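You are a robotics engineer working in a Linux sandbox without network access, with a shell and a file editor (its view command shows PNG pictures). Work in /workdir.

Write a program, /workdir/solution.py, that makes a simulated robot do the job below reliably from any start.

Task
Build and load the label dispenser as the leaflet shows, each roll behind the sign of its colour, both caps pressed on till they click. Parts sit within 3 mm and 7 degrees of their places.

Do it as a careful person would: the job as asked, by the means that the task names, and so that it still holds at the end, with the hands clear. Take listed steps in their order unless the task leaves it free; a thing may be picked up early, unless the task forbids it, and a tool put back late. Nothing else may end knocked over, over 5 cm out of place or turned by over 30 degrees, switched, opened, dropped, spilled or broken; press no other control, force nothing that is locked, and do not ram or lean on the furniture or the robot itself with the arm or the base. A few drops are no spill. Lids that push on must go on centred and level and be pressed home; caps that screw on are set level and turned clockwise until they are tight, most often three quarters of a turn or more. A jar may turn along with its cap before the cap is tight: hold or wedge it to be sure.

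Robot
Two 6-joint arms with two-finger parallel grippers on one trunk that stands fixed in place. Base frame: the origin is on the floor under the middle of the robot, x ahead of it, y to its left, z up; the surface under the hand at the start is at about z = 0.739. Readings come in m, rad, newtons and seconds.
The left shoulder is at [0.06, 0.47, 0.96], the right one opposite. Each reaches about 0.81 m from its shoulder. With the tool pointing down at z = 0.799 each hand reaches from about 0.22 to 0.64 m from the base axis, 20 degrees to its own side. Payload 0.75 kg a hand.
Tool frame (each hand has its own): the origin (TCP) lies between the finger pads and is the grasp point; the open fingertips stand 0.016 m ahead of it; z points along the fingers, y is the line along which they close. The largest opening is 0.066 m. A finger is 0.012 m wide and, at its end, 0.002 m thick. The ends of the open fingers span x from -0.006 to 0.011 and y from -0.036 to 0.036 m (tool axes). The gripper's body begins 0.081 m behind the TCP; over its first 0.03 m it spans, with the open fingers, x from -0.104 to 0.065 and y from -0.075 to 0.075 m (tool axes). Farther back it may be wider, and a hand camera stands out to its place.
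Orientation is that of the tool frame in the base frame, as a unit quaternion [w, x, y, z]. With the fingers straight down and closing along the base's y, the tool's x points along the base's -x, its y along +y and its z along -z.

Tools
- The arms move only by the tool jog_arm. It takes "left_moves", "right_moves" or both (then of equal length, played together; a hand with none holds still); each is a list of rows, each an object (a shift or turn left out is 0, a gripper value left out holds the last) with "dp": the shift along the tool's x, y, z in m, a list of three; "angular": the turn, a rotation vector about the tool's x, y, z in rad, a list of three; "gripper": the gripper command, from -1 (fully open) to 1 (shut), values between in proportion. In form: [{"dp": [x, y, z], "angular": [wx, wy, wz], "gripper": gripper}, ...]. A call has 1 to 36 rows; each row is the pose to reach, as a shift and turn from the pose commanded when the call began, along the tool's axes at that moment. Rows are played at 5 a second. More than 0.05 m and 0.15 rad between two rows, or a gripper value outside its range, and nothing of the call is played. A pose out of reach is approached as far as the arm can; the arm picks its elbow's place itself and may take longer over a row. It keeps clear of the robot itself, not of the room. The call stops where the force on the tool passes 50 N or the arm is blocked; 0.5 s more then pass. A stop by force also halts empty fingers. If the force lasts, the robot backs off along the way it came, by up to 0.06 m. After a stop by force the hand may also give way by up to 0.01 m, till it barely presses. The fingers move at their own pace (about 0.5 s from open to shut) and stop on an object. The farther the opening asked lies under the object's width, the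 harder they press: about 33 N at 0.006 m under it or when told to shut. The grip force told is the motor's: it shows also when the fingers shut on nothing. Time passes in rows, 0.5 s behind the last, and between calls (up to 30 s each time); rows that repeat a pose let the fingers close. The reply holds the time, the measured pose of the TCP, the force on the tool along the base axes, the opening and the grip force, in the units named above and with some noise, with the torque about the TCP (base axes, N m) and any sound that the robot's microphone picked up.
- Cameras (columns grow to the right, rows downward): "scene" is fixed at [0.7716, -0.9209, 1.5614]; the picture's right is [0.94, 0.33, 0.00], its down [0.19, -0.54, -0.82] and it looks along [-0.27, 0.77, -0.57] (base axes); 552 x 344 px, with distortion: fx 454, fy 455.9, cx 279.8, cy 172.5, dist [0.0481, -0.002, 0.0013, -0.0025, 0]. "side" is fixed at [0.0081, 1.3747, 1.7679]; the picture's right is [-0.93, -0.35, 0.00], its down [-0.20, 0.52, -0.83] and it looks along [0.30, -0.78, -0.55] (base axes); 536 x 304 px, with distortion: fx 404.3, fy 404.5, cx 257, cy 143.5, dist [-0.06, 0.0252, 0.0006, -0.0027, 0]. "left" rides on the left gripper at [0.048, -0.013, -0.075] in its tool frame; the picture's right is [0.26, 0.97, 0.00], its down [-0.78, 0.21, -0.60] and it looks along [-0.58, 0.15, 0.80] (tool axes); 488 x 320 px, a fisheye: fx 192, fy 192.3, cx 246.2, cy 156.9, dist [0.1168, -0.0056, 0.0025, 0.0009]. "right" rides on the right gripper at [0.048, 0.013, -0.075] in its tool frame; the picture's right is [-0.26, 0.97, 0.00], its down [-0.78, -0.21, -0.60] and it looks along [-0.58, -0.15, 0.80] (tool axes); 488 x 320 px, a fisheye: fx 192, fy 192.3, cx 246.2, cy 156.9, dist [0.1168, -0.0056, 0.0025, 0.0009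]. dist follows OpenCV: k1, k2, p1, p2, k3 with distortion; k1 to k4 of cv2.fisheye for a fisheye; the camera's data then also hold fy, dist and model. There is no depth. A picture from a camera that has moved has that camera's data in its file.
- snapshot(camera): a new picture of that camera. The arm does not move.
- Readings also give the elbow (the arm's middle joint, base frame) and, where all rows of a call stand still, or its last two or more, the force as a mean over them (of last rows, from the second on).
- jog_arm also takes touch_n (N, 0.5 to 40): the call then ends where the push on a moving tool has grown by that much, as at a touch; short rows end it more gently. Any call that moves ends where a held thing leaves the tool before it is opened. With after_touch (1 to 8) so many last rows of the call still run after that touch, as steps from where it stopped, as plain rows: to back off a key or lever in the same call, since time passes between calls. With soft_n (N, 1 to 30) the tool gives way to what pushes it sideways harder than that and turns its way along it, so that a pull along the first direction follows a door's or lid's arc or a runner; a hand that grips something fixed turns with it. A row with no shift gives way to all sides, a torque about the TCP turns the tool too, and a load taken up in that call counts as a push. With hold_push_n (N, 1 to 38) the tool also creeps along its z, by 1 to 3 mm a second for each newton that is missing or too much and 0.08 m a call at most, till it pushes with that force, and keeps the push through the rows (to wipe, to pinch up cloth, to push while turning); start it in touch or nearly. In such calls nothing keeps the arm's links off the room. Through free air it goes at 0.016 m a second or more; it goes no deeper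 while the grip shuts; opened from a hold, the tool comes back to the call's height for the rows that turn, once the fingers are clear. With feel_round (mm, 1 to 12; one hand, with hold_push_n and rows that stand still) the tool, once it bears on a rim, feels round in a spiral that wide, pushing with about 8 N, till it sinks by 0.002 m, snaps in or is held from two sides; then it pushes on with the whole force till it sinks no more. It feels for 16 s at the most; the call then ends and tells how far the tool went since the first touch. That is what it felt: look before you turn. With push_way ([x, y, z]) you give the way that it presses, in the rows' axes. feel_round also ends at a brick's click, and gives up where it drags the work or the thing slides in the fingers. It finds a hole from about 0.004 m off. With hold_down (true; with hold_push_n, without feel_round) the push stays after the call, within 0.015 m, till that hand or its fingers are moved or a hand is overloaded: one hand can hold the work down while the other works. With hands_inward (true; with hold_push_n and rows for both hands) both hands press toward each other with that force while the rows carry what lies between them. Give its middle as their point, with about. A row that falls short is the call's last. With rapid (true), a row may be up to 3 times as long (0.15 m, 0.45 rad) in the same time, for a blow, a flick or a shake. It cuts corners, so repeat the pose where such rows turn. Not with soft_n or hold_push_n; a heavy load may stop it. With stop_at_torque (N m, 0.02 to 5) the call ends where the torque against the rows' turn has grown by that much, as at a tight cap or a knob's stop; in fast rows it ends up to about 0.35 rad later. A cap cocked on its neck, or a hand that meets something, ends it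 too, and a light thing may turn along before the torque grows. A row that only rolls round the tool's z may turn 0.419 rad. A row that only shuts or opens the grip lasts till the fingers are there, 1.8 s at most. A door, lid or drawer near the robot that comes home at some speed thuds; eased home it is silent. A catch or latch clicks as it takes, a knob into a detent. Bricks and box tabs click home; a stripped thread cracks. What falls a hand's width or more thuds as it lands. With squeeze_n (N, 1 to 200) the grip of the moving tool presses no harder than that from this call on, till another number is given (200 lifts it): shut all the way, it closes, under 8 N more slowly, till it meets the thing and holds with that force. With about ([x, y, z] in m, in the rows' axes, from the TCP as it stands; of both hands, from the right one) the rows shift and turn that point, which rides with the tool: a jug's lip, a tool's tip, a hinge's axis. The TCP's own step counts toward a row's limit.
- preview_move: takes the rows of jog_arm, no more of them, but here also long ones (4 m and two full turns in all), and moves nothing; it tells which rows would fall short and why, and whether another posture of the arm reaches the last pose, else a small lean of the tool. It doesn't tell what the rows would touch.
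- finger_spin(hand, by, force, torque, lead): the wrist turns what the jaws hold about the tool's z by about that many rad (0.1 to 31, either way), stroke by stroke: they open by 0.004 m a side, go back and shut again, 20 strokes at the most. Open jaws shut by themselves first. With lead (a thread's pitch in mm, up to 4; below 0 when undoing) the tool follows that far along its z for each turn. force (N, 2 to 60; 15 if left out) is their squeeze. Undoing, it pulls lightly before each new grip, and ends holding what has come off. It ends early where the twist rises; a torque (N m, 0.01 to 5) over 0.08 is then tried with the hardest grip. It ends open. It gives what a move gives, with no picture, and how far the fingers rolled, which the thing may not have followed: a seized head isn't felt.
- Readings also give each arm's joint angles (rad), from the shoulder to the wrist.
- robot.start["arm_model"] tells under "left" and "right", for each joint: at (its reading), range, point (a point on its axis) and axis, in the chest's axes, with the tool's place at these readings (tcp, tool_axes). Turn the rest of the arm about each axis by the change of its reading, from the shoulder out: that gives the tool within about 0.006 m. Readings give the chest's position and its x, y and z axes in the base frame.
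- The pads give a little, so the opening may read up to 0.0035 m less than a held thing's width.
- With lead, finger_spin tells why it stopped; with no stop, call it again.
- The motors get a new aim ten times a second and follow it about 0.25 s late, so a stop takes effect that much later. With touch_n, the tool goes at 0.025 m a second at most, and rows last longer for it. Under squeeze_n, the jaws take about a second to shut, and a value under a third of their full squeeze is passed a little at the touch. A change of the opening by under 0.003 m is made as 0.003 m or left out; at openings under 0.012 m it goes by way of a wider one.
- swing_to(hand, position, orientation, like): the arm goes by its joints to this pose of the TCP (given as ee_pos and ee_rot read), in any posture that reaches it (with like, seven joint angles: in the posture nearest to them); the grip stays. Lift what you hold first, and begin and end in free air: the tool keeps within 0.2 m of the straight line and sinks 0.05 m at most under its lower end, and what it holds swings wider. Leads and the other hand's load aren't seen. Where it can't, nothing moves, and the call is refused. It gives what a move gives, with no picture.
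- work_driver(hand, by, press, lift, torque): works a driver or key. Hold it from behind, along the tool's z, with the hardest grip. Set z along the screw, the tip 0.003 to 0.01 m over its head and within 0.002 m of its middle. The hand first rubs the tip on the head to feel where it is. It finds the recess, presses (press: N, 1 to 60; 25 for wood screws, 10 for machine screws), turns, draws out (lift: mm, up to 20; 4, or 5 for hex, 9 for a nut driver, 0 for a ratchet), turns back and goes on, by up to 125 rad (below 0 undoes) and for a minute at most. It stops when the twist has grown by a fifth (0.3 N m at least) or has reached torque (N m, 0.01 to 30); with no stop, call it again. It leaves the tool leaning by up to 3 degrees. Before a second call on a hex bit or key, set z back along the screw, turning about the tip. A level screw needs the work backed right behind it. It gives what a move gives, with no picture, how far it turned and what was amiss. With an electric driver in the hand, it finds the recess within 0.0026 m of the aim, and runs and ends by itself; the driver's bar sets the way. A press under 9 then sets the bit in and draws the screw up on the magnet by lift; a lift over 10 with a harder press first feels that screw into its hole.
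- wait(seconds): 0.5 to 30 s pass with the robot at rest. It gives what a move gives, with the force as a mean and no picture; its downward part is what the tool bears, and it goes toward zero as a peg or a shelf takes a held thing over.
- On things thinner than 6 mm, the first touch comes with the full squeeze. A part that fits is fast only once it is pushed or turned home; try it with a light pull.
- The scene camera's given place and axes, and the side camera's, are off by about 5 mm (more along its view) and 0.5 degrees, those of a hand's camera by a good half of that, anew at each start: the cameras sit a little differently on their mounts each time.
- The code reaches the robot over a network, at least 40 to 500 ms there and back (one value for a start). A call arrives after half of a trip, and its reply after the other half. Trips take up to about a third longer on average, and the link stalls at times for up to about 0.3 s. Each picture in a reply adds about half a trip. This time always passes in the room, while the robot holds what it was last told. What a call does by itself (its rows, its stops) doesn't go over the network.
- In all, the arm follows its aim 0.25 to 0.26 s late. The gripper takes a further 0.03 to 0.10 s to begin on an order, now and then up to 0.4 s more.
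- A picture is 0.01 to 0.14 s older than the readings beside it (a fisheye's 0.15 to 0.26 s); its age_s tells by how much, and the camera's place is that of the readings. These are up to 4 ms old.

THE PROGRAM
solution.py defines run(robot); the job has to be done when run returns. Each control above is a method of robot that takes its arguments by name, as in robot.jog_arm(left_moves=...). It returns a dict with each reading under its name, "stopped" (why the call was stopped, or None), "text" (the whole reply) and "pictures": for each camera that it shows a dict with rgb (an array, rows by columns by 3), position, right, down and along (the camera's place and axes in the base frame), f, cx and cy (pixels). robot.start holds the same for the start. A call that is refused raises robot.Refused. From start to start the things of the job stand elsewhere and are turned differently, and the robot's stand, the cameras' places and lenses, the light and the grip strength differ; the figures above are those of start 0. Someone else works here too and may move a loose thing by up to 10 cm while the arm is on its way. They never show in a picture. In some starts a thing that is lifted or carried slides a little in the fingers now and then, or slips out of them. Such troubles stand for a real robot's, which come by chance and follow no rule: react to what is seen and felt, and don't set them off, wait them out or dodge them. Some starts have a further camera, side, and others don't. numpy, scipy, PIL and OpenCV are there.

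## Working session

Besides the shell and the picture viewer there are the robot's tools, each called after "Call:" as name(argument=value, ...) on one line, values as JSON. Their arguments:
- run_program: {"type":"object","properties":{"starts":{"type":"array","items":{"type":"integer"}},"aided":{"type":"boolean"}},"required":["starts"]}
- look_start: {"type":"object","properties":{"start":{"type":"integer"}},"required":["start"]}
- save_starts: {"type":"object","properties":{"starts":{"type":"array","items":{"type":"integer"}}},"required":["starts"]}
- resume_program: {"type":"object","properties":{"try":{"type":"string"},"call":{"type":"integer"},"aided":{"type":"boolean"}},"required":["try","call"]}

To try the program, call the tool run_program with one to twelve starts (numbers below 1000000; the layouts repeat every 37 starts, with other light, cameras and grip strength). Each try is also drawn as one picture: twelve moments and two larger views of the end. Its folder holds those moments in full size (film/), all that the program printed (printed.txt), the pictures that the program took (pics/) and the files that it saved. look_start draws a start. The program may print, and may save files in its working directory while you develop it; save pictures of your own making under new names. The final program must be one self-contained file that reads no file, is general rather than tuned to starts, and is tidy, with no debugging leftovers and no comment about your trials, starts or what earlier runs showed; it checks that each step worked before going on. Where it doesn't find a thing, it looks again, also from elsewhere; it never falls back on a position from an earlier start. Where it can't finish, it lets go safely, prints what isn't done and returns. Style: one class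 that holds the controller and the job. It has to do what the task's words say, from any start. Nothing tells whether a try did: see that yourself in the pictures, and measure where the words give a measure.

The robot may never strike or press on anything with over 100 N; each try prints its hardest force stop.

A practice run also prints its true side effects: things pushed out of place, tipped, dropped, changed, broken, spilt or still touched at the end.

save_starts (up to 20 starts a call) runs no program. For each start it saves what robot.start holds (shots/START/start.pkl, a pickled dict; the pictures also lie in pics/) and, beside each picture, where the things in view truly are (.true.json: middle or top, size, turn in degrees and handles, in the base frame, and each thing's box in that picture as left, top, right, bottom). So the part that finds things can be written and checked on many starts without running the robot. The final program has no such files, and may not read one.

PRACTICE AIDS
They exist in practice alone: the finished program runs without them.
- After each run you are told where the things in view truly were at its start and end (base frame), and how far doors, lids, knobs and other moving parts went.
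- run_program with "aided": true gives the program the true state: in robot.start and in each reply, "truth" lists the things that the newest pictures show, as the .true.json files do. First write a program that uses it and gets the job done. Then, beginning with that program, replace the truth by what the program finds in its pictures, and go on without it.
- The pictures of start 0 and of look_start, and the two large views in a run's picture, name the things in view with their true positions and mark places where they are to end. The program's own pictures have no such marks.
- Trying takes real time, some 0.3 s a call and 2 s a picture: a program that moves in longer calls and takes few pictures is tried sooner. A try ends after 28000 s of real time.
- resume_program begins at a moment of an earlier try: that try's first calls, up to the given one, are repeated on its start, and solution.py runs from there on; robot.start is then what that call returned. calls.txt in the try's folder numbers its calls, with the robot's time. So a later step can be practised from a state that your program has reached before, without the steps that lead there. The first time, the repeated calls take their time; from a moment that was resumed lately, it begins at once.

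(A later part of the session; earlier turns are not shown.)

```bash
cd /workdir && cat kit.py
```

```text
from kin import *
# ---------------------------------------------------------------- the kit
# The board's frame: origin on the middle of its top, x away from the robot, y to the robot's left.
GREY, TABLE, WOOD, DARK_WOOD, SHADOW = (132, 135, 135), (75, 115, 92), (165, 140, 100), (100, 85, 60), (45, 45, 45)
SLATE, BLACK, WHITE, STEEL, RUBBER = (50, 57, 66), (8, 8, 10), (185, 185, 175), (185, 186, 188), (44, 45, 46)
COLOURS = dict(red=(170, 55, 58), yellow=(185, 157, 45), green=(58, 128, 68))
LANES = dict(red=60, yellow=0, green=-60)
SLOTS = (90, 30, -30, -90)
RACK = (192.5, 237.5, 282.5, 327.5)
DOWN = pose(w=(0, np.pi, 0))
PINCH = np.array([2.5, 0, 9])

def about(middle, half):
    return middle - half, middle + half

BOARD = [box((-900, 900), (-1200, 1200), (-40, -12), TABLE, edges=''),
         box((-150, 150), (-390, 390), (-12, 0), GREY, DARK_WOOD),
         box((17, 133), (175, 345), (0, 10), WOOD),
         *(box(about(75, 50.6), about(y, 3), (10, 10.02), SHADOW, edges='') for y in RACK),
         *(box(about(40 + s * 90.7, 3.6), (-134.3, 134.3), (0, 6), WOOD) for s in (-1, 1)),
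         *(box((-47, 127), about(s * 130.7, 3.6), (0, 6), WOOD) for s in (-1, 1)),
         box((-47, 127), (-127, 127), (0, 5.9), SHADOW, edges=''),
         *(box((-120, -20), about(y, 4), (0, 16), WOOD) for y in (180, 340)),
         *(box(about(-105, 18), about(y, 3.8), (0, 8), WOOD) for y in (-65, 65)),
         *(box(about(-20 + s * 5.4, 1.5), about(y, 22), (0, 8), WOOD) for y in (-190, -265, -340) for s in (-1, 1)),
         *(box(about(-20, 3.9), about(y + s * 20.5, 1.5), (0, 8), WOOD) for y in (-190, -265, -340) for s in (-1, 1)),
         *(box(about(85 + x, 4.5), about(y, 20), (0, abs(x) / 2 - 5), WOOD, edges='')
           for y in (-180, -265, -350) for x in (-25, -16, 16, 25))]
BASE = [box((-85, 85), (-125, 125), (0, 18), SLATE),
        *(box(about(24, 50.6), about(y, 3), (18, 18.02), BLACK) for y in SLOTS),
        *(cylinder(2, (-64, y), 11, (18, 28), SLATE, (30, 34, 40)) for y in (-98, 98)),
        *(cylinder(2, (-64, y), 3, (28, 49), STEEL, (130, 130, 130)) for y in (-98, 98))]
FOREARM = [cylinder(2, (0, 0), 38, (-330, 30), RUBBER, edges='')]
FOREARM_POINTS = surface(FOREARM, 20)
DECK = [box((-400, 185), (-650, 650), (0, 835), BLACK), box((-400, 60), (-250, 250), (0, 1500), BLACK)]
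LEAFLET = [box((178, 400), (-600, 600), (-12, 330), WHITE)]

def grasps(axis, width, points, angles):
    """Tool poses in a part's frame that pinch it along an axis at points, leaning by angles from above."""
    out = []
    for point, angle, flip in product(points, np.radians(angles), (0, 1)):
        T = pose(point, np.eye(3)[axis] * angle) @ pose(w=(0, 0, np.pi * (flip + (axis == 0) / 2)))
        out.append((T @ DOWN @ pose(-PINCH), width))
    return out

def spins(axis, count):
    return [pose(w=np.eye(3)[axis] * 2 * np.pi * k / count) for k in range(count)]

def kind(solids, grips, turns, middle, falls, rescues=(), drop=0, spares=(), **facts):
    """A kind of part.

    turns are its symmetries, middle its centre of mass, weight in N. Its seat is depth deep and leaves it play
    in the six motions; it is let go from the height drop. spares are places to set it down on the way.
    falls are the tilts about x and y, in degrees, at which it may come to lie, and rescues are grips for then."""
    return NS(solids=solids, grasps=np.array([g for g, _ in grips]), widths=np.array([w for _, w in grips]), rescues=rescues,
              turns=np.array(turns), middle=np.array(middle, float), drop=drop, spares=spares,
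              tilts=poses(0, np.radians([(x, y, 0) for x, y in [(0, 0), *falls]])), **facts)

LEANS = np.arange(-75, 76, 5)
DIVIDER = kind([box((-50, 50), (-2.6, 2.6), (0, 39.3), WHITE),
                *(box(about(x, half - bevel), (-2.6, 2.6), (39.3, 51 + bevel), WHITE, edges=edges)
                  for x, half in ((-41.3, 8.7), (0, 19.5), (41.3, 8.7)) for bevel, edges in ((0, 'z'), (4, 'xy')))],
               grasps(1, 5, [(x, 0, z) for x, z in ((-42, 45), (-40, 33), (-20, 33), (0, 38), (20, 33), (40, 33), (42, 45))], LEANS),
               spins(2, 2), middle=(0, 0, 26), weight=0.35, depth=12, play=(0.2, 0.15, 0.03, 0.03, 0.001, 0.002),
               falls=[(0, -6), (0, 6)] + [(s * a, 0) for s in (-1, 1) for a in (30, 45, 60, 78, 90, 103)],
               rescues=[(pose((0, 0, 27.5), (s * np.pi / 2, 0, 0)) @ T, width) for s in (-1, 1)
                        for T, width in grasps(1, 55, [(x, 0, z) for x in (-10, 10) for z in (5, 8)], range(-30, 31, 15))])
ROLLER = kind([cylinder(1, (0, 0), 6, (-95, 95), STEEL, (150, 152, 155), edges=''),
               *(cylinder(1, (0, 0), 8.8, (s * 95.3, s * 103.9), RUBBER) for s in (-1, 1))],
              grasps(0, 12, [(0, y, 0) for y in (-18, -9, 0, 9, 18)], LEANS[1::2]),
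              spins(1, 24), middle=(0, 0, 0), weight=1.0, depth=16, play=(0.3, 2, 0.05, 0.001, 0.001, 0.002),
              falls=[(a, 0) for a in (-12, -8, -4, 4, 8, 12)],
              drop=6, spares=[('base', pose((-2, 0, 51.1))), ('base', pose((-40, 0, 27)))])
BAR = kind([box((-11.9, 11.9), (-109.8, 109.8), (0, 12), STEEL),
            *(cylinder(2, (0, y), 4.6, (12, 12.02), (30, 30, 30)) for y in (-98, 98)),
            *(box((-3.8, 3.8), about(y, 18.7), (12, 12.02), (110, 112, 115)) for y in LANES.values())],
           grasps(0, 24, [(0, y, 7) for y in (-20, -10, 0, 10, 20)], LEANS),
           spins(2, 1), middle=(0, 0, 6), weight=1.0, depth=21, play=(1, 1, 0.03, 0.001, 0.001, 0.008),
           falls=[(a, 0) for a in (-8, -4, 4, 8)])
CAP = kind([cylinder(2, (0, 0), 9.4, (0, 16), (27, 28, 29), RUBBER), cylinder(2, (0, 0), 7.3, (16, 18), (27, 28, 29), RUBBER)],
           grasps(0, 19, [(0, 0, 13)], LEANS),
           spins(2, 24), middle=(0, 0, 9), weight=0.05, depth=9, play=(1, 1, 1, 0.001, 0.001, 0.001), falls=[(90, 0), (0, 90)])
ROLLS = {name: kind([cylinder(1, (0, 0), 34.5, (-23, 23), colour, (205, 205, 200)),
                     cylinder(1, (0, 0), 34.52, (-20.9, 20.9), colour),
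                     cylinder(1, (0, 0), 12.7, (-23.02, 23.02), (55, 40, 25))], grasps(1, 46, [(0, 0, 28)], LEANS[1::2]),
                    spins(1, 36), middle=(0, 0, 0), weight=1.2, depth=16, play=(0.4, 2, 0.4, 0.002, 0.001, 0.005),
                    falls=[(-8, 0), (8, 0)], drop=4)
         for name, colour in COLOURS.items()}
SIGNS = {name: kind([box((-3, 3), (-18, 18), (0, 35), colour)],
                    grasps(0, 6, [(0, -13, 29), (0, 0, 25), (0, 13, 29)], LEANS) + grasps(1, 36, [(0, 0, 26)], LEANS),
                    spins(2, 1), middle=(0, 0, 17), weight=0.6, depth=9, play=(0.5, 0.5, 0.1, 0.005, 0.05, 0.02),
                    falls=[(0, 75), (0, 90), (0, 105), (0, -15), (0, 15), (-12, 0), (12, 0)],
                    rescues=[(turn @ T, width) for turn in spins(2, 2)
                             for T, width in grasps(1, 36, product((-2, -5, -8), [0], (8, 19, 27)), range(-125, -30, 10))])
         for name, colour in COLOURS.items()}
# Poses of the shut fingers with their lowest corner just over the middle of a cap.
PRESSES = np.array([pose((0, 0, 19), (0, a, 0)) @ DOWN @ pose((5 * np.sign(a) - 3.3, 0, -18)) for a in np.radians(LEANS[5:-5])])

def parts_list():
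    """The parts in the leaflet's order: name, kind, place in the kit, what it goes on, and where on that."""
    parts = [(f'divider {k + 1}', DIVIDER, (75, RACK[k], 0), 'base', (24, y, 6)) for k, y in enumerate(SLOTS[::-1])]
    parts += [('far roller', ROLLER, (-98, 260, 16), 'base', (50, 0, 51.1)),
              ('near roller', ROLLER, (-42, 260, 16), 'base', (-2, 0, 51.1)),
              ('guide bar', BAR, (-105, 0, 8), 'base', (-64, 0, 28)),
              ('left cap', CAP, (-100, -200, 0), 'base', (-64, 98, 40)),
              ('right cap', CAP, (-100, -270, 0), 'base', (-64, -98, 40))]
    parts += [(f'{c} roll', ROLLS[c], (85, y, 34.5), 'base', (24, LANES[c], 81.6))
              for c, y in (('yellow', -350), ('red', -265), ('green', -180))]
    parts += [(f'{c} sign', SIGNS[c], (-20, y, 0), 'guide bar', (0, LANES[c], 3))
              for c, y in (('red', -340), ('yellow', -190), ('green', -265))]
    return parts

# ---------------------------------------------------------------- room to move
@lru_cache(None)
def gripper(opening):
    """The gripper at an opening in whole mm, as blocks and as points on them."""
    fingers = []
    for (z1, z0), side in product(zip(SLICES, SLICES[1:]), (-1, 1)):
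        x0, x1, _, y1 = finger(0.7 * z0 + 0.3 * z1)
        fingers.append(box((x0, x1), (side * opening / 2, side * (opening / 2 + y1)), (z0, z1), RUBBER, edges=''))
    body = [box((-35, 35), (-75, 75), (-135, -81), RUBBER, edges=''),
            box((-104, -35), (-35, 35), (-150, -81), RUBBER, edges=''),
            box((35, 65), (-32, 32), (-111, -72), RUBBER, edges=''),
            box((-35, 35), (-35, 35), (-235, -135), RUBBER, edges='')]
    return NS(solids=fingers + body, points=np.r_[surface(fingers, 6), surface(body, 11)])

def clearance(P, bodies, limit=12.0):
    """The least distance, up to limit, from points to (solids, pose) bodies."""
    for solids, T in bodies:
        Q = (P - T[:3, 3]) @ T[:3, :3]
        lo, hi = Q.min(0), Q.max(0)
        for s in solids:
            if max(*(s.lo - hi), *(lo - s.hi)) < limit:
                off = np.abs(Q - (s.lo + s.hi) / 2)
                d = off - (s.hi - s.lo) / 2
                if s.axis is not None:
                    d = np.c_[d[:, s.axis], np.hypot(off[:, s.axis - 1], off[:, s.axis - 2]) - s.radius]
                limit = min(limit, (np.linalg.norm(np.maximum(d, 0), axis=1) + np.minimum(d.max(1), 0)).min())
    return limit

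@lru_cache(None)
def meetings():
    """Poses between the arms, in the base frame but for their height, at which a part may change hands."""
    return np.array([pose((x, 0, 0), (0, 0, yaw)) @ pose(w=(roll, 0, 0)) @ pose(w=(0, pitch, 0)) for x, yaw, roll, pitch in
                     product((310, 370), (-0.3, 0, 0.3), (-0.3, 0, 0.3), np.arange(24) * np.pi / 12)])

@lru_cache(None)
def viewpoints(side):
    """Places on one side of a point, with the tool's axes, from which a hand's camera sees it past the fingers."""
    return np.array([pose(w=(0, 0, -side * bearing)) @ pose(w=(0, rise - np.pi / 2, 0)) @ pose((0, 0, distance), (np.pi, 0, 0))
                     @ pose(w=(0, 0, roll)) @ pose(w=(0, 0.26, 0)) for bearing, rise, distance, roll in
                     product(np.arange(0.1, 1.7, 0.3), (0.4, 0.55, 0.8, 1.15), (190, 230, 280), (-1.4, -0.7, 0, 0.7, 1.4))])
```

```bash
cd /workdir && sed -n 1,420p job.py
```

```text
from kit import *
# ---------------------------------------------------------------- the job
class Dispenser:
    """Builds and loads the label dispenser.

    Poses are in the board's frame, in mm and rad. A step that does not work raises RuntimeError."""

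    def __init__(self, robot):
        self.robot, self.now, self.heard = robot, robot.start, ''
        self.origin = pose((465, 0, 752))
        arm_spread = [0.02, 0.015, 0.015, 0.05, 0.05, 0.06] + [1.5] * 3 + [0.005] * 3 + [2] * 3
        self.errors = np.zeros(36)
        self.doubt = np.diag(np.array([10, 10, 10, 0.004, 0.004, 0.01] + arm_spread * 2) ** 2)
        self.arms = [NS(name=name, side=side, errors=slice(at, at + 15), local=pose(), part=None, opening=66.0,
                        synced=False, way=np.zeros(6), learnt=np.zeros((3, 6)))
                     for name, side, at in (('left', 1, 6), ('right', -1, 21))]
        for arm in self.arms:
            arm.command = read_pose(self.now, arm.name)
            arm.q = joints(arm.name, arm.command)
            arm.mount = inv(arm.command) @ camera_pose(self.now['pictures'][arm.name])
        self.things = {'board': NS(name='board', solids=BOARD, pose=pose(), steady=True, holder=None, done=False),
                       'base': NS(name='base', solids=BASE, pose=pose((40, 0, 0)), steady=True, holder=None, done=True)}
        self.parts = []
        for name, kind, start, anchor, place in parts_list():
            steady = name.split()[-1] not in ('roller', 'cap', 'roll')
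            self.things[name] = NS(name=name, kind=kind, solids=kind.solids, pose=pose(start), home=pose(start), anchor=anchor,
                                   place=pose(place), steady=steady, holder=None, hold=None, done=False,
                                   lost=False, strayed=False)
            self.parts.append(self.things[name])

    # ------------------------------------------------------------ where the tools truly are
    def model(self, arm, q, errors):
        """The tool's pose for joint readings q, given the errors of the board's place and of the arm."""
        own = errors[arm.errors]
        return inv(nudge(self.origin, errors[:6])) @ pose(own[12:]) @ nudge(chain(arm.name, q + own[:6])[0], own[6:12])

    def tool(self, arm, q=None):
        return self.model(arm, arm.q if q is None else q, self.errors) @ arm.local

    def solve(self, arm, T, reach=602.5):
        """The joint readings at which the tool truly stands at the poses T."""
        own = self.errors[arm.errors]
        before = pose(-own[12:]) @ nudge(self.origin, self.errors[:6])
        return joints(arm.name, before @ T @ inv(pose(own[6:9], own[9:12]) @ arm.local), reach) - own[:6]

    def slopes(self, arm):
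        """How the tool's pose changes, in its own axes, with each of the errors."""
        back, H = inv(self.model(arm, arm.q, self.errors)), np.zeros((6, 36))
        for k in (*range(6), *range(36)[arm.errors]):
            H[:, k] = twist(back @ self.model(arm, arm.q, self.errors + 1e-5 * np.eye(36)[k])) / 1e-5
        return H

    def calibrate(self, arm, seen, cov):
        """Takes a seen pose of the tool into the estimate of the errors."""
        noise = cov + np.diag([0.35] * 3 + [0.0025] * 3) ** 2
        prior = self.errors
        for _ in range(2):
            H = self.slopes(arm)
            gain = self.doubt @ H.T @ inv(H @ self.doubt @ H.T + noise)
            miss = twist(inv(self.model(arm, arm.q, self.errors)) @ seen)
            self.errors = prior + gain @ (miss + H @ (self.errors - prior))
        self.doubt = self.doubt - gain @ H @ self.doubt
        self.doubt = (self.doubt + self.doubt.T) / 2
        arm.local = inv(self.model(arm, arm.q, self.errors)) @ seen

    # ------------------------------------------------------------ moving
    def call(self, control, **arguments):
        self.now = getattr(self.robot, control)(**arguments)
        self.heard += str(self.now.get('heard', ''))
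        for arm in self.arms:
            arm.q = joints(arm.name, read_pose(self.now, arm.name))
            if arm.part:
                arm.part.pose = self.tool(arm) @ arm.part.hold

    def sync(self, arm):
        """Commands the present pose outright, so that later rows count from a known one."""
        arm.command, arm.way = chain(arm.name, arm.q + lag(arm.q)[0])[0], np.zeros(6)
        x, y, z, w = Rotation.from_matrix(arm.command[:3, :3]).as_quat()
        try:
            self.call('swing_to', hand=arm.name, position=(arm.command[:3, 3] / 1000).tolist(), orientation=[w, x, y, z],
                      like=list(self.now[arm.name + '_joint angles']))
            arm.synced = True
        except self.robot.Refused:
            arm.synced = False

    def send(self, arm, commands, opening=None, skips=4):
        """Plays commanded poses (base frame) as rows, going on behind a few that fall short."""
        poses = [arm.command]
        for T in commands:
            start, step = poses[-1], twist(inv(poses[-1]) @ T)
            count = int(max(np.linalg.norm(step[:3]) / 46, np.linalg.norm(step[3:]) / 0.14)) + 1
            poses += [nudge(start, step * (k + 1) / count) for k in range(count)]
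        arm.opening = arm.opening if opening is None else opening
        for first in range(1, len(poses), 36):
            steps = [twist(inv(arm.command) @ T) for T in poses[first:first + 36]]
            rows = [dict(dp=(d[:3] / 1000).tolist(), angular=d[3:].tolist(), gripper=1 - arm.opening / 33) for d in steps]
            self.call('jog_arm', **{arm.name + '_moves': rows})
            arm.command = poses[first + len(rows) - 1]
            stopped, short = self.now['stopped'], re.search(r'as far as the arm can: row (\d+)', self.now['text'])
            if arm.part and (self.width(arm) < arm.part.width / 2 - 1 or 'left the tool' in (stopped or '')):
                stopped, arm.part.holder, arm.part = f'the {arm.part.name} slipped out', None, None
            if stopped or short:
                self.sync(arm)
                if stopped or not skips:
                    raise RuntimeError(stopped or f'the {arm.name} arm falls short')
                return self.send(arm, poses[first + int(short[1]) + 2:], skips=skips - 1)

    def play(self, arm, path, opening=None, pace=30.0, learn=True, rest=2, push=0.0):
        """Runs the joints through the readings in path, commanded ahead by their sag, friction and a downward push."""
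        if not arm.synced:
            self.sync(arm)
        commands, last = [], arm.q
        for goal in path:
            J = chain(arm.name, (last + goal) / 2)[1]
            lever = np.maximum(np.linalg.norm(J[:3], axis=0), 100)
            arm.way = np.where(np.abs(goal - last) * lever > 0.3, np.sign(goal - last), arm.way)
            motion = J @ (goal - last)
            count = int(max(np.linalg.norm(motion[:3]), 280 * np.linalg.norm(motion[3:])) / pace) + 1
            for q in np.linspace(last, goal, count + 1)[1:]:
                sag, friction = lag(q)
                ahead = sag + arm.way * friction + arm.learnt[arm.way.astype(int), range(6)] - push * J[2] / STIFFNESS
                commands.append(chain(arm.name, q + ahead)[0])
            last = goal
        self.send(arm, commands + commands[-1:] * rest, opening)
        if learn and last[2] > 0.55:
            miss = np.clip(last - arm.q, -0.012, 0.012)
            arm.learnt = np.clip(arm.learnt + 0.12 * miss, -0.02, 0.02)
            arm.learnt[arm.way.astype(int), range(6)] += 0.2 * miss

    def line(self, arm, T, **how):
        """Moves the tool straight to T."""
        start = self.tool(arm)
        step = twist(inv(start) @ T)
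        count = int(max(np.linalg.norm(step[:3]) / 25, np.linalg.norm(step[3:]) / 0.1)) + 1
        self.play(arm, [self.solve(arm, nudge(start, step * (k + 1) / count)) for k in range(count)], **how)

    def settle(self, arm, T, within, tries=3):
        """Moves the tool to T again until it is no farther off than within, sideways."""
        for _ in range(tries):
            off = self.tool(arm)[:3, 3] - T[:3, 3]
            turn = np.linalg.norm(twist(inv(T) @ self.tool(arm))[3:])
            if np.hypot(*off[:2]) < within and abs(off[2]) < within + 1.5 and turn < 0.008 + 0.006 * within:
                return
            self.line(arm, T, pace=10)

    def bodies(self, without=None):
        """The things of the job, as (solids, pose) pairs."""
        return [(t.solids, t.pose) for t in self.things.values() if not (without and t.name == without.name)]

    def obstacles(self, without=None):
        return self.bodies(without) + [(LEAFLET, pose()), (DECK, inv(self.origin))]

    def other(self, arm):
        return self.arms[arm.side > 0]

    def limb(self, arm, q):
        """An arm's hand and forearm at joint readings q, as (solids, pose) pairs."""
        T = self.tool(arm, q)
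        wrist = T @ pose((0, 0, -HAND), (0, 0, arm.side * q[5])) @ pose(w=(0, -q[4], 0))
        return [(gripper(round(self.width(arm))).solids, T), (FOREARM, wrist)]

    def gap(self, arm, q, points, bodies, limit):
        """How near, up to limit, bodies are to an arm's forearm and to points that ride with its tool."""
        (_, tool), (_, wrist) = self.limb(arm, q)
        return min(clearance(apply(tool, points), bodies, limit), clearance(apply(wrist, FOREARM_POINTS), bodies, limit))

    def width(self, arm):
        return self.now[arm.name + '_gripper_width'] * 1000

    def way(self, arm, T, opening):
        """Joint readings that lead the tool up, across and down to T, and by how much they keep a safe distance."""
        points = gripper(round(max(self.width(arm), opening))).points
        if arm.part:
            points = np.r_[points, apply(arm.part.hold, surface(arm.part.solids, 6))]
        things, partner = self.obstacles(arm.part), self.limb(self.other(arm), self.other(arm).q)
        room = lambda path, bodies: min(self.gap(arm, q, points, bodies, 25.0) for q in path)
        between = lambda a, b: np.linspace(a, b, int(np.abs(b - a).max() / 0.04) + 2)
        start, goal, best = self.tool(arm), self.solve(arm, T), NS(merit=-np.inf)
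        needed = 25 if np.abs(goal - arm.q).max() > 0.25 else room([arm.q, goal], things) - 1
        apart = room([arm.q, goal], partner) - 3
        for height in (0, 90, 120, 150, 180, 210, 240, 270):
            tops = [self.solve(arm, pose((0, 0, max(height - end[2, 3], 0))) @ end, 600) for end in (start, T)]
            up, down = np.clip(tops, *LIMITS.T)
            across = between(up, down)
            beside = room([*between(arm.q, up), *across, *between(down, goal)], partner)
            merit = min(room(across, things) - needed, beside - apart)
            if merit > best.merit + 1:
                best = NS(merit=merit, path=[up, *across[::3], down, down, goal])
            if merit >= 0:
                break
        return best

    def travel(self, arm, T, opening=None):
        self.play(arm, self.way(arm, T, opening or 0).path, opening, rest=3)

    def park(self, arm):
        spot = inv(self.origin) @ pose((290, 440 * arm.side, 980)) @ DOWN
        if np.linalg.norm(self.tool(arm)[:3, 3] - spot[:3, 3]) > 30:
            self.travel(arm, spot)

    def grip(self, arm, opening):
        self.send(arm, [arm.command] * 2, opening)

    # ------------------------------------------------------------ seeing
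    def spot_board(self, camera, mount=None):
        """A list of the board's place in the base frame, if a camera sees it in one of a few pictures."""
        tilt = 0.005 if mount is None else 0.04
        for seed in range(4 if camera in self.now['pictures'] else 0):
            pic = self.robot.snapshot(camera=camera)['pictures'][camera] if seed else self.now['pictures'][camera]
            eye = camera_pose(pic)
            place = lambda z: inv(self.origin @ pose(z[:3] * (70, 90, 10), z[3:] * (tilt, tilt, 0.1))) @ eye
            seen, score = match_colours(make_view(pic, mount), place(np.zeros(6)), self.bodies(), place, seed=seed)
            if score > 0.55:
                return [twist(eye @ inv(seen))]
        return []

    def find_board(self):
        """Finds the board by the fixed cameras or else, more roughly, by those of the hands."""
        found = self.spot_board('scene') + self.spot_board('side')
        if not found:
            found = [place for arm in self.arms for place in self.spot_board(arm.name, arm.mount)]
            self.doubt[5, 5] = 0.05 ** 2
        if not found:
            raise RuntimeError('the board is not in sight')
        x, y, z, _, _, yaw = np.mean(found, 0)
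        self.origin = pose((x, y, z), (0, 0, yaw))

    def shift(self, thing, T):
        """Gives a thing a new pose; what is mounted on it goes along."""
        for part in self.parts:
            if part.done and part.anchor == thing.name:
                self.shift(part, T @ inv(thing.pose) @ part.pose)
        thing.pose = T
        if thing.holder:
            thing.hold = inv(self.tool(thing.holder)) @ T

    def look(self, arm):
        """Takes a picture with a hand's camera, and learns from it where the tool and the base are."""
        pic = self.robot.snapshot(camera=arm.name)['pictures'][arm.name]
        view = make_view(pic, arm.mount, self.width(arm) + 2 * bool(arm.part))
        view.arm, view.others, base = arm, self.limb(self.other(arm), self.other(arm).q), self.things['base']
        H = self.slopes(arm)
        spread = np.linalg.cholesky(2 * H @ self.doubt @ H.T + np.diag([0.8] * 3 + [0.006] * 3) ** 2)
        tool, bodies = self.model(arm, arm.q, self.errors), self.bodies()
        used = [k for k, t in enumerate(self.things.values()) if t.steady]
        room = [k for k, t in enumerate(self.things.values()) if t is not arm.part]
        built = [k for k, t in enumerate(self.things.values()) if t.done]
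        for rough in (False, True)[int(np.abs(spread[3:]).max() > 0.025):]:
            guess = tool
            if rough:
                wide = spread + np.diag([2] * 3 + [0.01] * 3)
                guess = match_colours(view, tool @ arm.mount, bodies, lambda z: nudge(tool, wide @ z) @ arm.mount)[0] @ inv(arm.mount)
            view.camera = guess @ arm.mount
            fit = track([view], bodies, used, [(room, guess, np.diag([4] * 3 + [0.025] * 3) if rough else spread),
                                               (built, base.pose, np.diag([0.4, 0.4, 0.03, 1e-4, 1e-4, 0.003]))], (10, 3, 2, 2)[1 - rough:])
            if fit.seen > (200 if rough else 40) and fit.match > 0.5:
                self.calibrate(arm, guess @ inv(nudge(pose(), fit.twists[0])), fit.cov[:6, :6])
                if unit((inv(view.camera) @ base.pose)[:3, 3])[2] > 0.6:
                    self.shift(base, nudge(base.pose, fit.twists[1] / 2))
                break
            if fit.seen < 250:
                break
        view.camera, view.fit = self.tool(arm) @ arm.mount, fit
        if arm.part:
            arm.part.pose = self.tool(arm) @ arm.part.hold
        return view

    def look_twice(self, arm):
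        return [self.look(self.other(arm)), self.look(arm)]

    def vantage(self, arm, P, around, bias):
        """Brings an empty hand to where its camera sees the points P; bias gives a cost for directions of view."""
        cameras = pose(P.mean(0)) @ viewpoints(arm.side)
        tools = cameras @ pose(-arm.mount[:3, 3])
        sights, readings = P.mean(0) - cameras[:, :3, 3], self.solve(arm, tools, np.inf)
        costs, options = awkwardness(readings) + np.linalg.norm(sights, axis=1) / 50 + bias(unit(sights)), []
        for k in np.argsort(costs)[:np.isfinite(costs).sum()]:
            room = self.gap(arm, readings[k], gripper(66).points, around, 55.0) if len(options) < 20 else 0
            if room > 28:
                eye = cameras[k, :3, 3]
                shown = cast(around, eye, unit(P - eye))[0] > np.linalg.norm(P - eye, axis=1) - 15
                shown = shown * sample(arm.window.free, project(arm.window.pic, apply(inv(tools[k] @ arm.mount), P)))
                options.append((costs[k] + 8 * (1 - shown.mean()) + 6 * shortfall(room, 55), k))
        for _, k in sorted(options):
            way = self.way(arm, tools[k], 66)
            if way.merit > -5:
                return self.play(arm, way.path, 66, rest=3)

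    def watch(self, arm, part, goal):
        """Brings an idle hand to where its camera sees from the side how the other one sets a part down at goal."""
        worker = self.other(arm)
        stages = [pose((0, 0, height)) @ goal for height in (0, part.kind.depth + 12, part.kind.depth + 45)]
        P = np.concatenate([apply(T, surface(part.solids, 25)) for T in stages[:2]])
        limbs = [body for T in stages for body in self.limb(worker, self.solve(worker, T @ inv(part.hold)))]
        pinch = self.tool(worker)[:3, 1]
        self.vantage(arm, P[::len(P) // 60 + 1], self.obstacles(part) + limbs, lambda sights: 3 * (1 - np.abs(sights @ pinch)))

    def scan(self, arm, spot, size, views, rise=1.15):
        """Adds to views one of the region round a spot, from another direction and about that steep."""
        self.park(self.other(arm))
        P = spot + np.array(list(product(np.linspace(-1, 1, 5), np.linspace(-1, 1, 5), [0]))) * (*size, 0)
        earlier = np.array([(0, 0, 1)] + [unit(spot - view.camera[:3, 3]) for view in views])
        bias = lambda sights: (4 * np.abs(sights[:, 2] + np.sin(rise))
                               + 12 * shortfall(np.arccos(np.clip(sights @ earlier.T, -1, 1)).min(1), 1.3))
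        self.vantage(arm, P, self.obstacles() + self.limb(self.other(arm), self.other(arm).q), bias)
        return views + [self.look(arm)]

    def search(self, part):
        """Looks for a part round where it was, then from elsewhere and over the whole board."""
        spot, views = apply(part.pose, part.kind.middle), []
        near, far = self.arms[::1 if spot[1] > 0 else -1]
        for arm, middle, distance in ((near, spot, 0), (near, spot, 130), (far, spot, 130), (near, (0, 260 * near.side, 20), 250),
                                      (near, (0, 0, 20), 250), (far, (0, 0, 20), 400), (far, (0, 260 * far.side, 20), 700)):
            views = self.scan(arm, np.array(middle), part.solids[0].hi[:2] + max(distance / 3, 43), views)
            if distance and self.seek_loose(views, part, distance):
                part.lost, part.strayed = False, True
                if 'sign' in part.name and part.pose[2, 2] < 0.7:
                    self.read_sign(views, part)
                if np.linalg.norm(self.misfit(part, self.target(part))[0]) < 6:
                    self.check(views, part, self.target(part))
                return
        raise RuntimeError(f'the {part.name} is not to be found')

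    def fit(self, views, part, start, frame, spread, reach):
        """Fits a part's pose to the edges in views, beginning at start, which may be off by spread about frame."""
        bodies = [(part.solids, start)] + self.bodies(part)
        fit = track(views, bodies, [0], [([0], frame, np.diag(spread))], (reach, 3, 2, 2), 0.8)
        fit.pose = nudge(frame, fit.twists[0]) @ inv(frame) @ start
        fit.match *= min(fit.seen / 16, 1)
        return fit

    def sight(self, views, part, frame, spread):
        """Corrects a part's pose from views, by much only where they clearly ask for it; tells how well it matches."""
        near, wide = (self.fit(views, part, part.pose, frame, np.multiply(spread, scale), reach) for scale, reach in ((1, 3), (4, 14)))
        fit = wide if wide.match > max(near.match + 0.05 + 0.7 / np.sqrt(wide.seen + 1), 0.5) else near
        if fit.match > 0.5:
            self.shift(part, fit.pose)
        return fit.match

    def sight_held(self, views, arm):
        """Corrects from views where the part lies between an arm's fingers; tells how well it matches."""
        swing = 0.001 if arm.part.name.endswith(('roll', 'cap')) else 0.02
        return self.sight(views, arm.part, self.tool(arm) @ pose(PINCH), [0.8, 0.15, 0.8, 0.003, swing, 0.003])

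    def confirm(self, views, part, candidates, spread, needed=0.55):
        """Gives a part the best of some scored poses whose edges show in views; tells whether there was one."""
        best = 0, None
        for T, score in candidates:
            frame = self.tool(part.holder) @ pose(PINCH) if part.holder else pose(apply(T, part.kind.middle))
            fit = self.fit(views, part, T, frame, spread, 9)
            if score > 0.7 and fit.match > needed and score * fit.match ** 4 > best[0]:
                best = score * fit.match ** 4, fit.pose
        if best[0]:
            self.shift(part, best[1])
        return best[0] > 0

    def seek_held(self, views, arm, needed):
        """Seeks in views a part that has slid far between an arm's fingers."""
        part, pinch = arm.part, self.tool(arm) @ pose(PINCH)
        spread = np.array([12, 0, 12, 0, 0 if part.name.endswith('roll') else 0.25, 0])
        seeds = np.random.default_rng(0).normal(size=(3000, 6)) * spread

        def place(X):
            return pinch @ poses(X[:, :3], X[:, 3:]) @ inv(pinch) @ part.pose, np.exp(-((X / (90, 1, 90, 1, 1.5, 1)) ** 2).sum(1))
        candidates = hunt(views, self.bodies(part), part.solids, place, seeds, spread / 4)
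        lower = np.outer(range(0, 30, 4), np.r_[-unit(pinch[2, :3] * (1, 0, 1)), 0, 0, 0])
        candidates += [(T, max(candidates[0][1], 1)) for T in place(lower)[0]]
        self.confirm(views, part, candidates, spread / 6 + (0, 0.4, 0, 0.008, 0.001, 0.008), needed)

    def seek_loose(self, views, part, distance):
        """Seeks in views a part that stands or lies up to a distance from where it was."""
        kind, was, rng = part.kind, apply(part.pose, part.kind.middle), np.random.default_rng(0)
        rests = kind.tilts @ pose(-kind.middle)
        rests[:, 2, 3] -= [apply(T, surface(part.solids, 4))[:, 2].min() for T in rests]
        count = int(120 * distance)
        spots = rng.uniform(*(np.clip(was[:2] + s * distance, (-200, -440), (180, 440)) for s in (-1, 1)), (count, 2))
        spots[::3] = rng.normal(was[:2], 20, (count, 2))[::3]
        seeds = np.c_[spots, rng.exponential(10, count), rng.laplace(0, 0.3, count), rng.integers(1, len(rests), count)]

        def place(X):
            x, y, lift, yaw, tilt = X.T
            z = lift * (lift > 4) - 12 * ((np.abs(x) > 150) | (np.abs(y) > 390))
            doubt = 0.08 * np.abs(yaw) + 0.2 * (tilt > 0) + np.abs(lift) / 120 + np.hypot(x - was[0], y - was[1]) / 400
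            return poses(np.c_[x, y, z], np.outer(yaw, (0, 0, 1))) @ rests[tilt.astype(int)], np.exp(-doubt) * (x < 185)
        candidates = [found for share in (seeds * (1, 1, 1, 1, 0), seeds)
                      for found in hunt(views, self.bodies(part), part.solids, place, share, np.array([4, 4, 4, 0.08, 0]))]
        flip = pose(2 * kind.middle, (0, np.pi, 0))
        candidates += [(T @ flip, score) for T, score in candidates if T[2, 2] < 0.5 and (kind is DIVIDER or kind is CAP)]
        candidates += [(T, candidates[0][1]) for T in (part.home, self.target(part), pose((*was[:2], part.home[2, 3])))
                       if np.hypot(*(T[:2, 3] - was[:2])) < 60]
        tilt = 0.001 if kind is CAP else 0.05
        return self.confirm(views, part, candidates, [3, 3, 2, tilt, tilt, 0.06])

    def read_sign(self, views, sign):
        """Finds which edge of a fallen sign is its top, by the band of lettering under it."""
        band = np.array(list(product([-3], range(-14, 15), range(22, 27))), float)

        def lettering(T):
            pixels = [(view, project(view.pic, apply(inv(view.camera) @ T, band))) for view in views]
            shades = [sample(view.rgb, uv).sum(1).reshape(-1, 5) for view, uv in pixels if sample(view.free, uv).all()]
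            return sum(np.sqrt(np.abs(np.diff(shade, axis=0))).mean() for shade in shades)
        upright = max((sign.pose @ pose((0, 0, 17.5)) @ T @ pose((0, 0, -17.5)) for T in spins(0, 4)), key=lettering)
        sign.pose = max(upright @ spins(2, 2), key=lambda T: T[1, 1])

    def survey(self):
        """Finds the board, the cameras' places on the hands and the errors of the arms."""
        self.find_board()
        for arm in self.arms:
            arm.mount = fit_mount(self.now['pictures'][arm.name], arm.mount, self.width(arm))
            arm.window = make_view(self.now['pictures'][arm.name], arm.mount)
        for arm in self.arms:
            self.park(arm)
        for arm in self.arms:
            for x, y, roll, pitch, yaw in ((-40, 170, 0.2, 0.2, 0), (-30, 70, 0.5, 0.45, -0.6), (-30, 260, -0.1, 0.3, 0.7)):
                place = pose((x, y * arm.side, 150), (-roll * arm.side, -pitch, 0))
                self.travel(arm, place @ pose(w=(0, 0, yaw * arm.side)) @ DOWN)
                self.look(arm)
            self.park(arm)

    # ------------------------------------------------------------ choosing grasps
```

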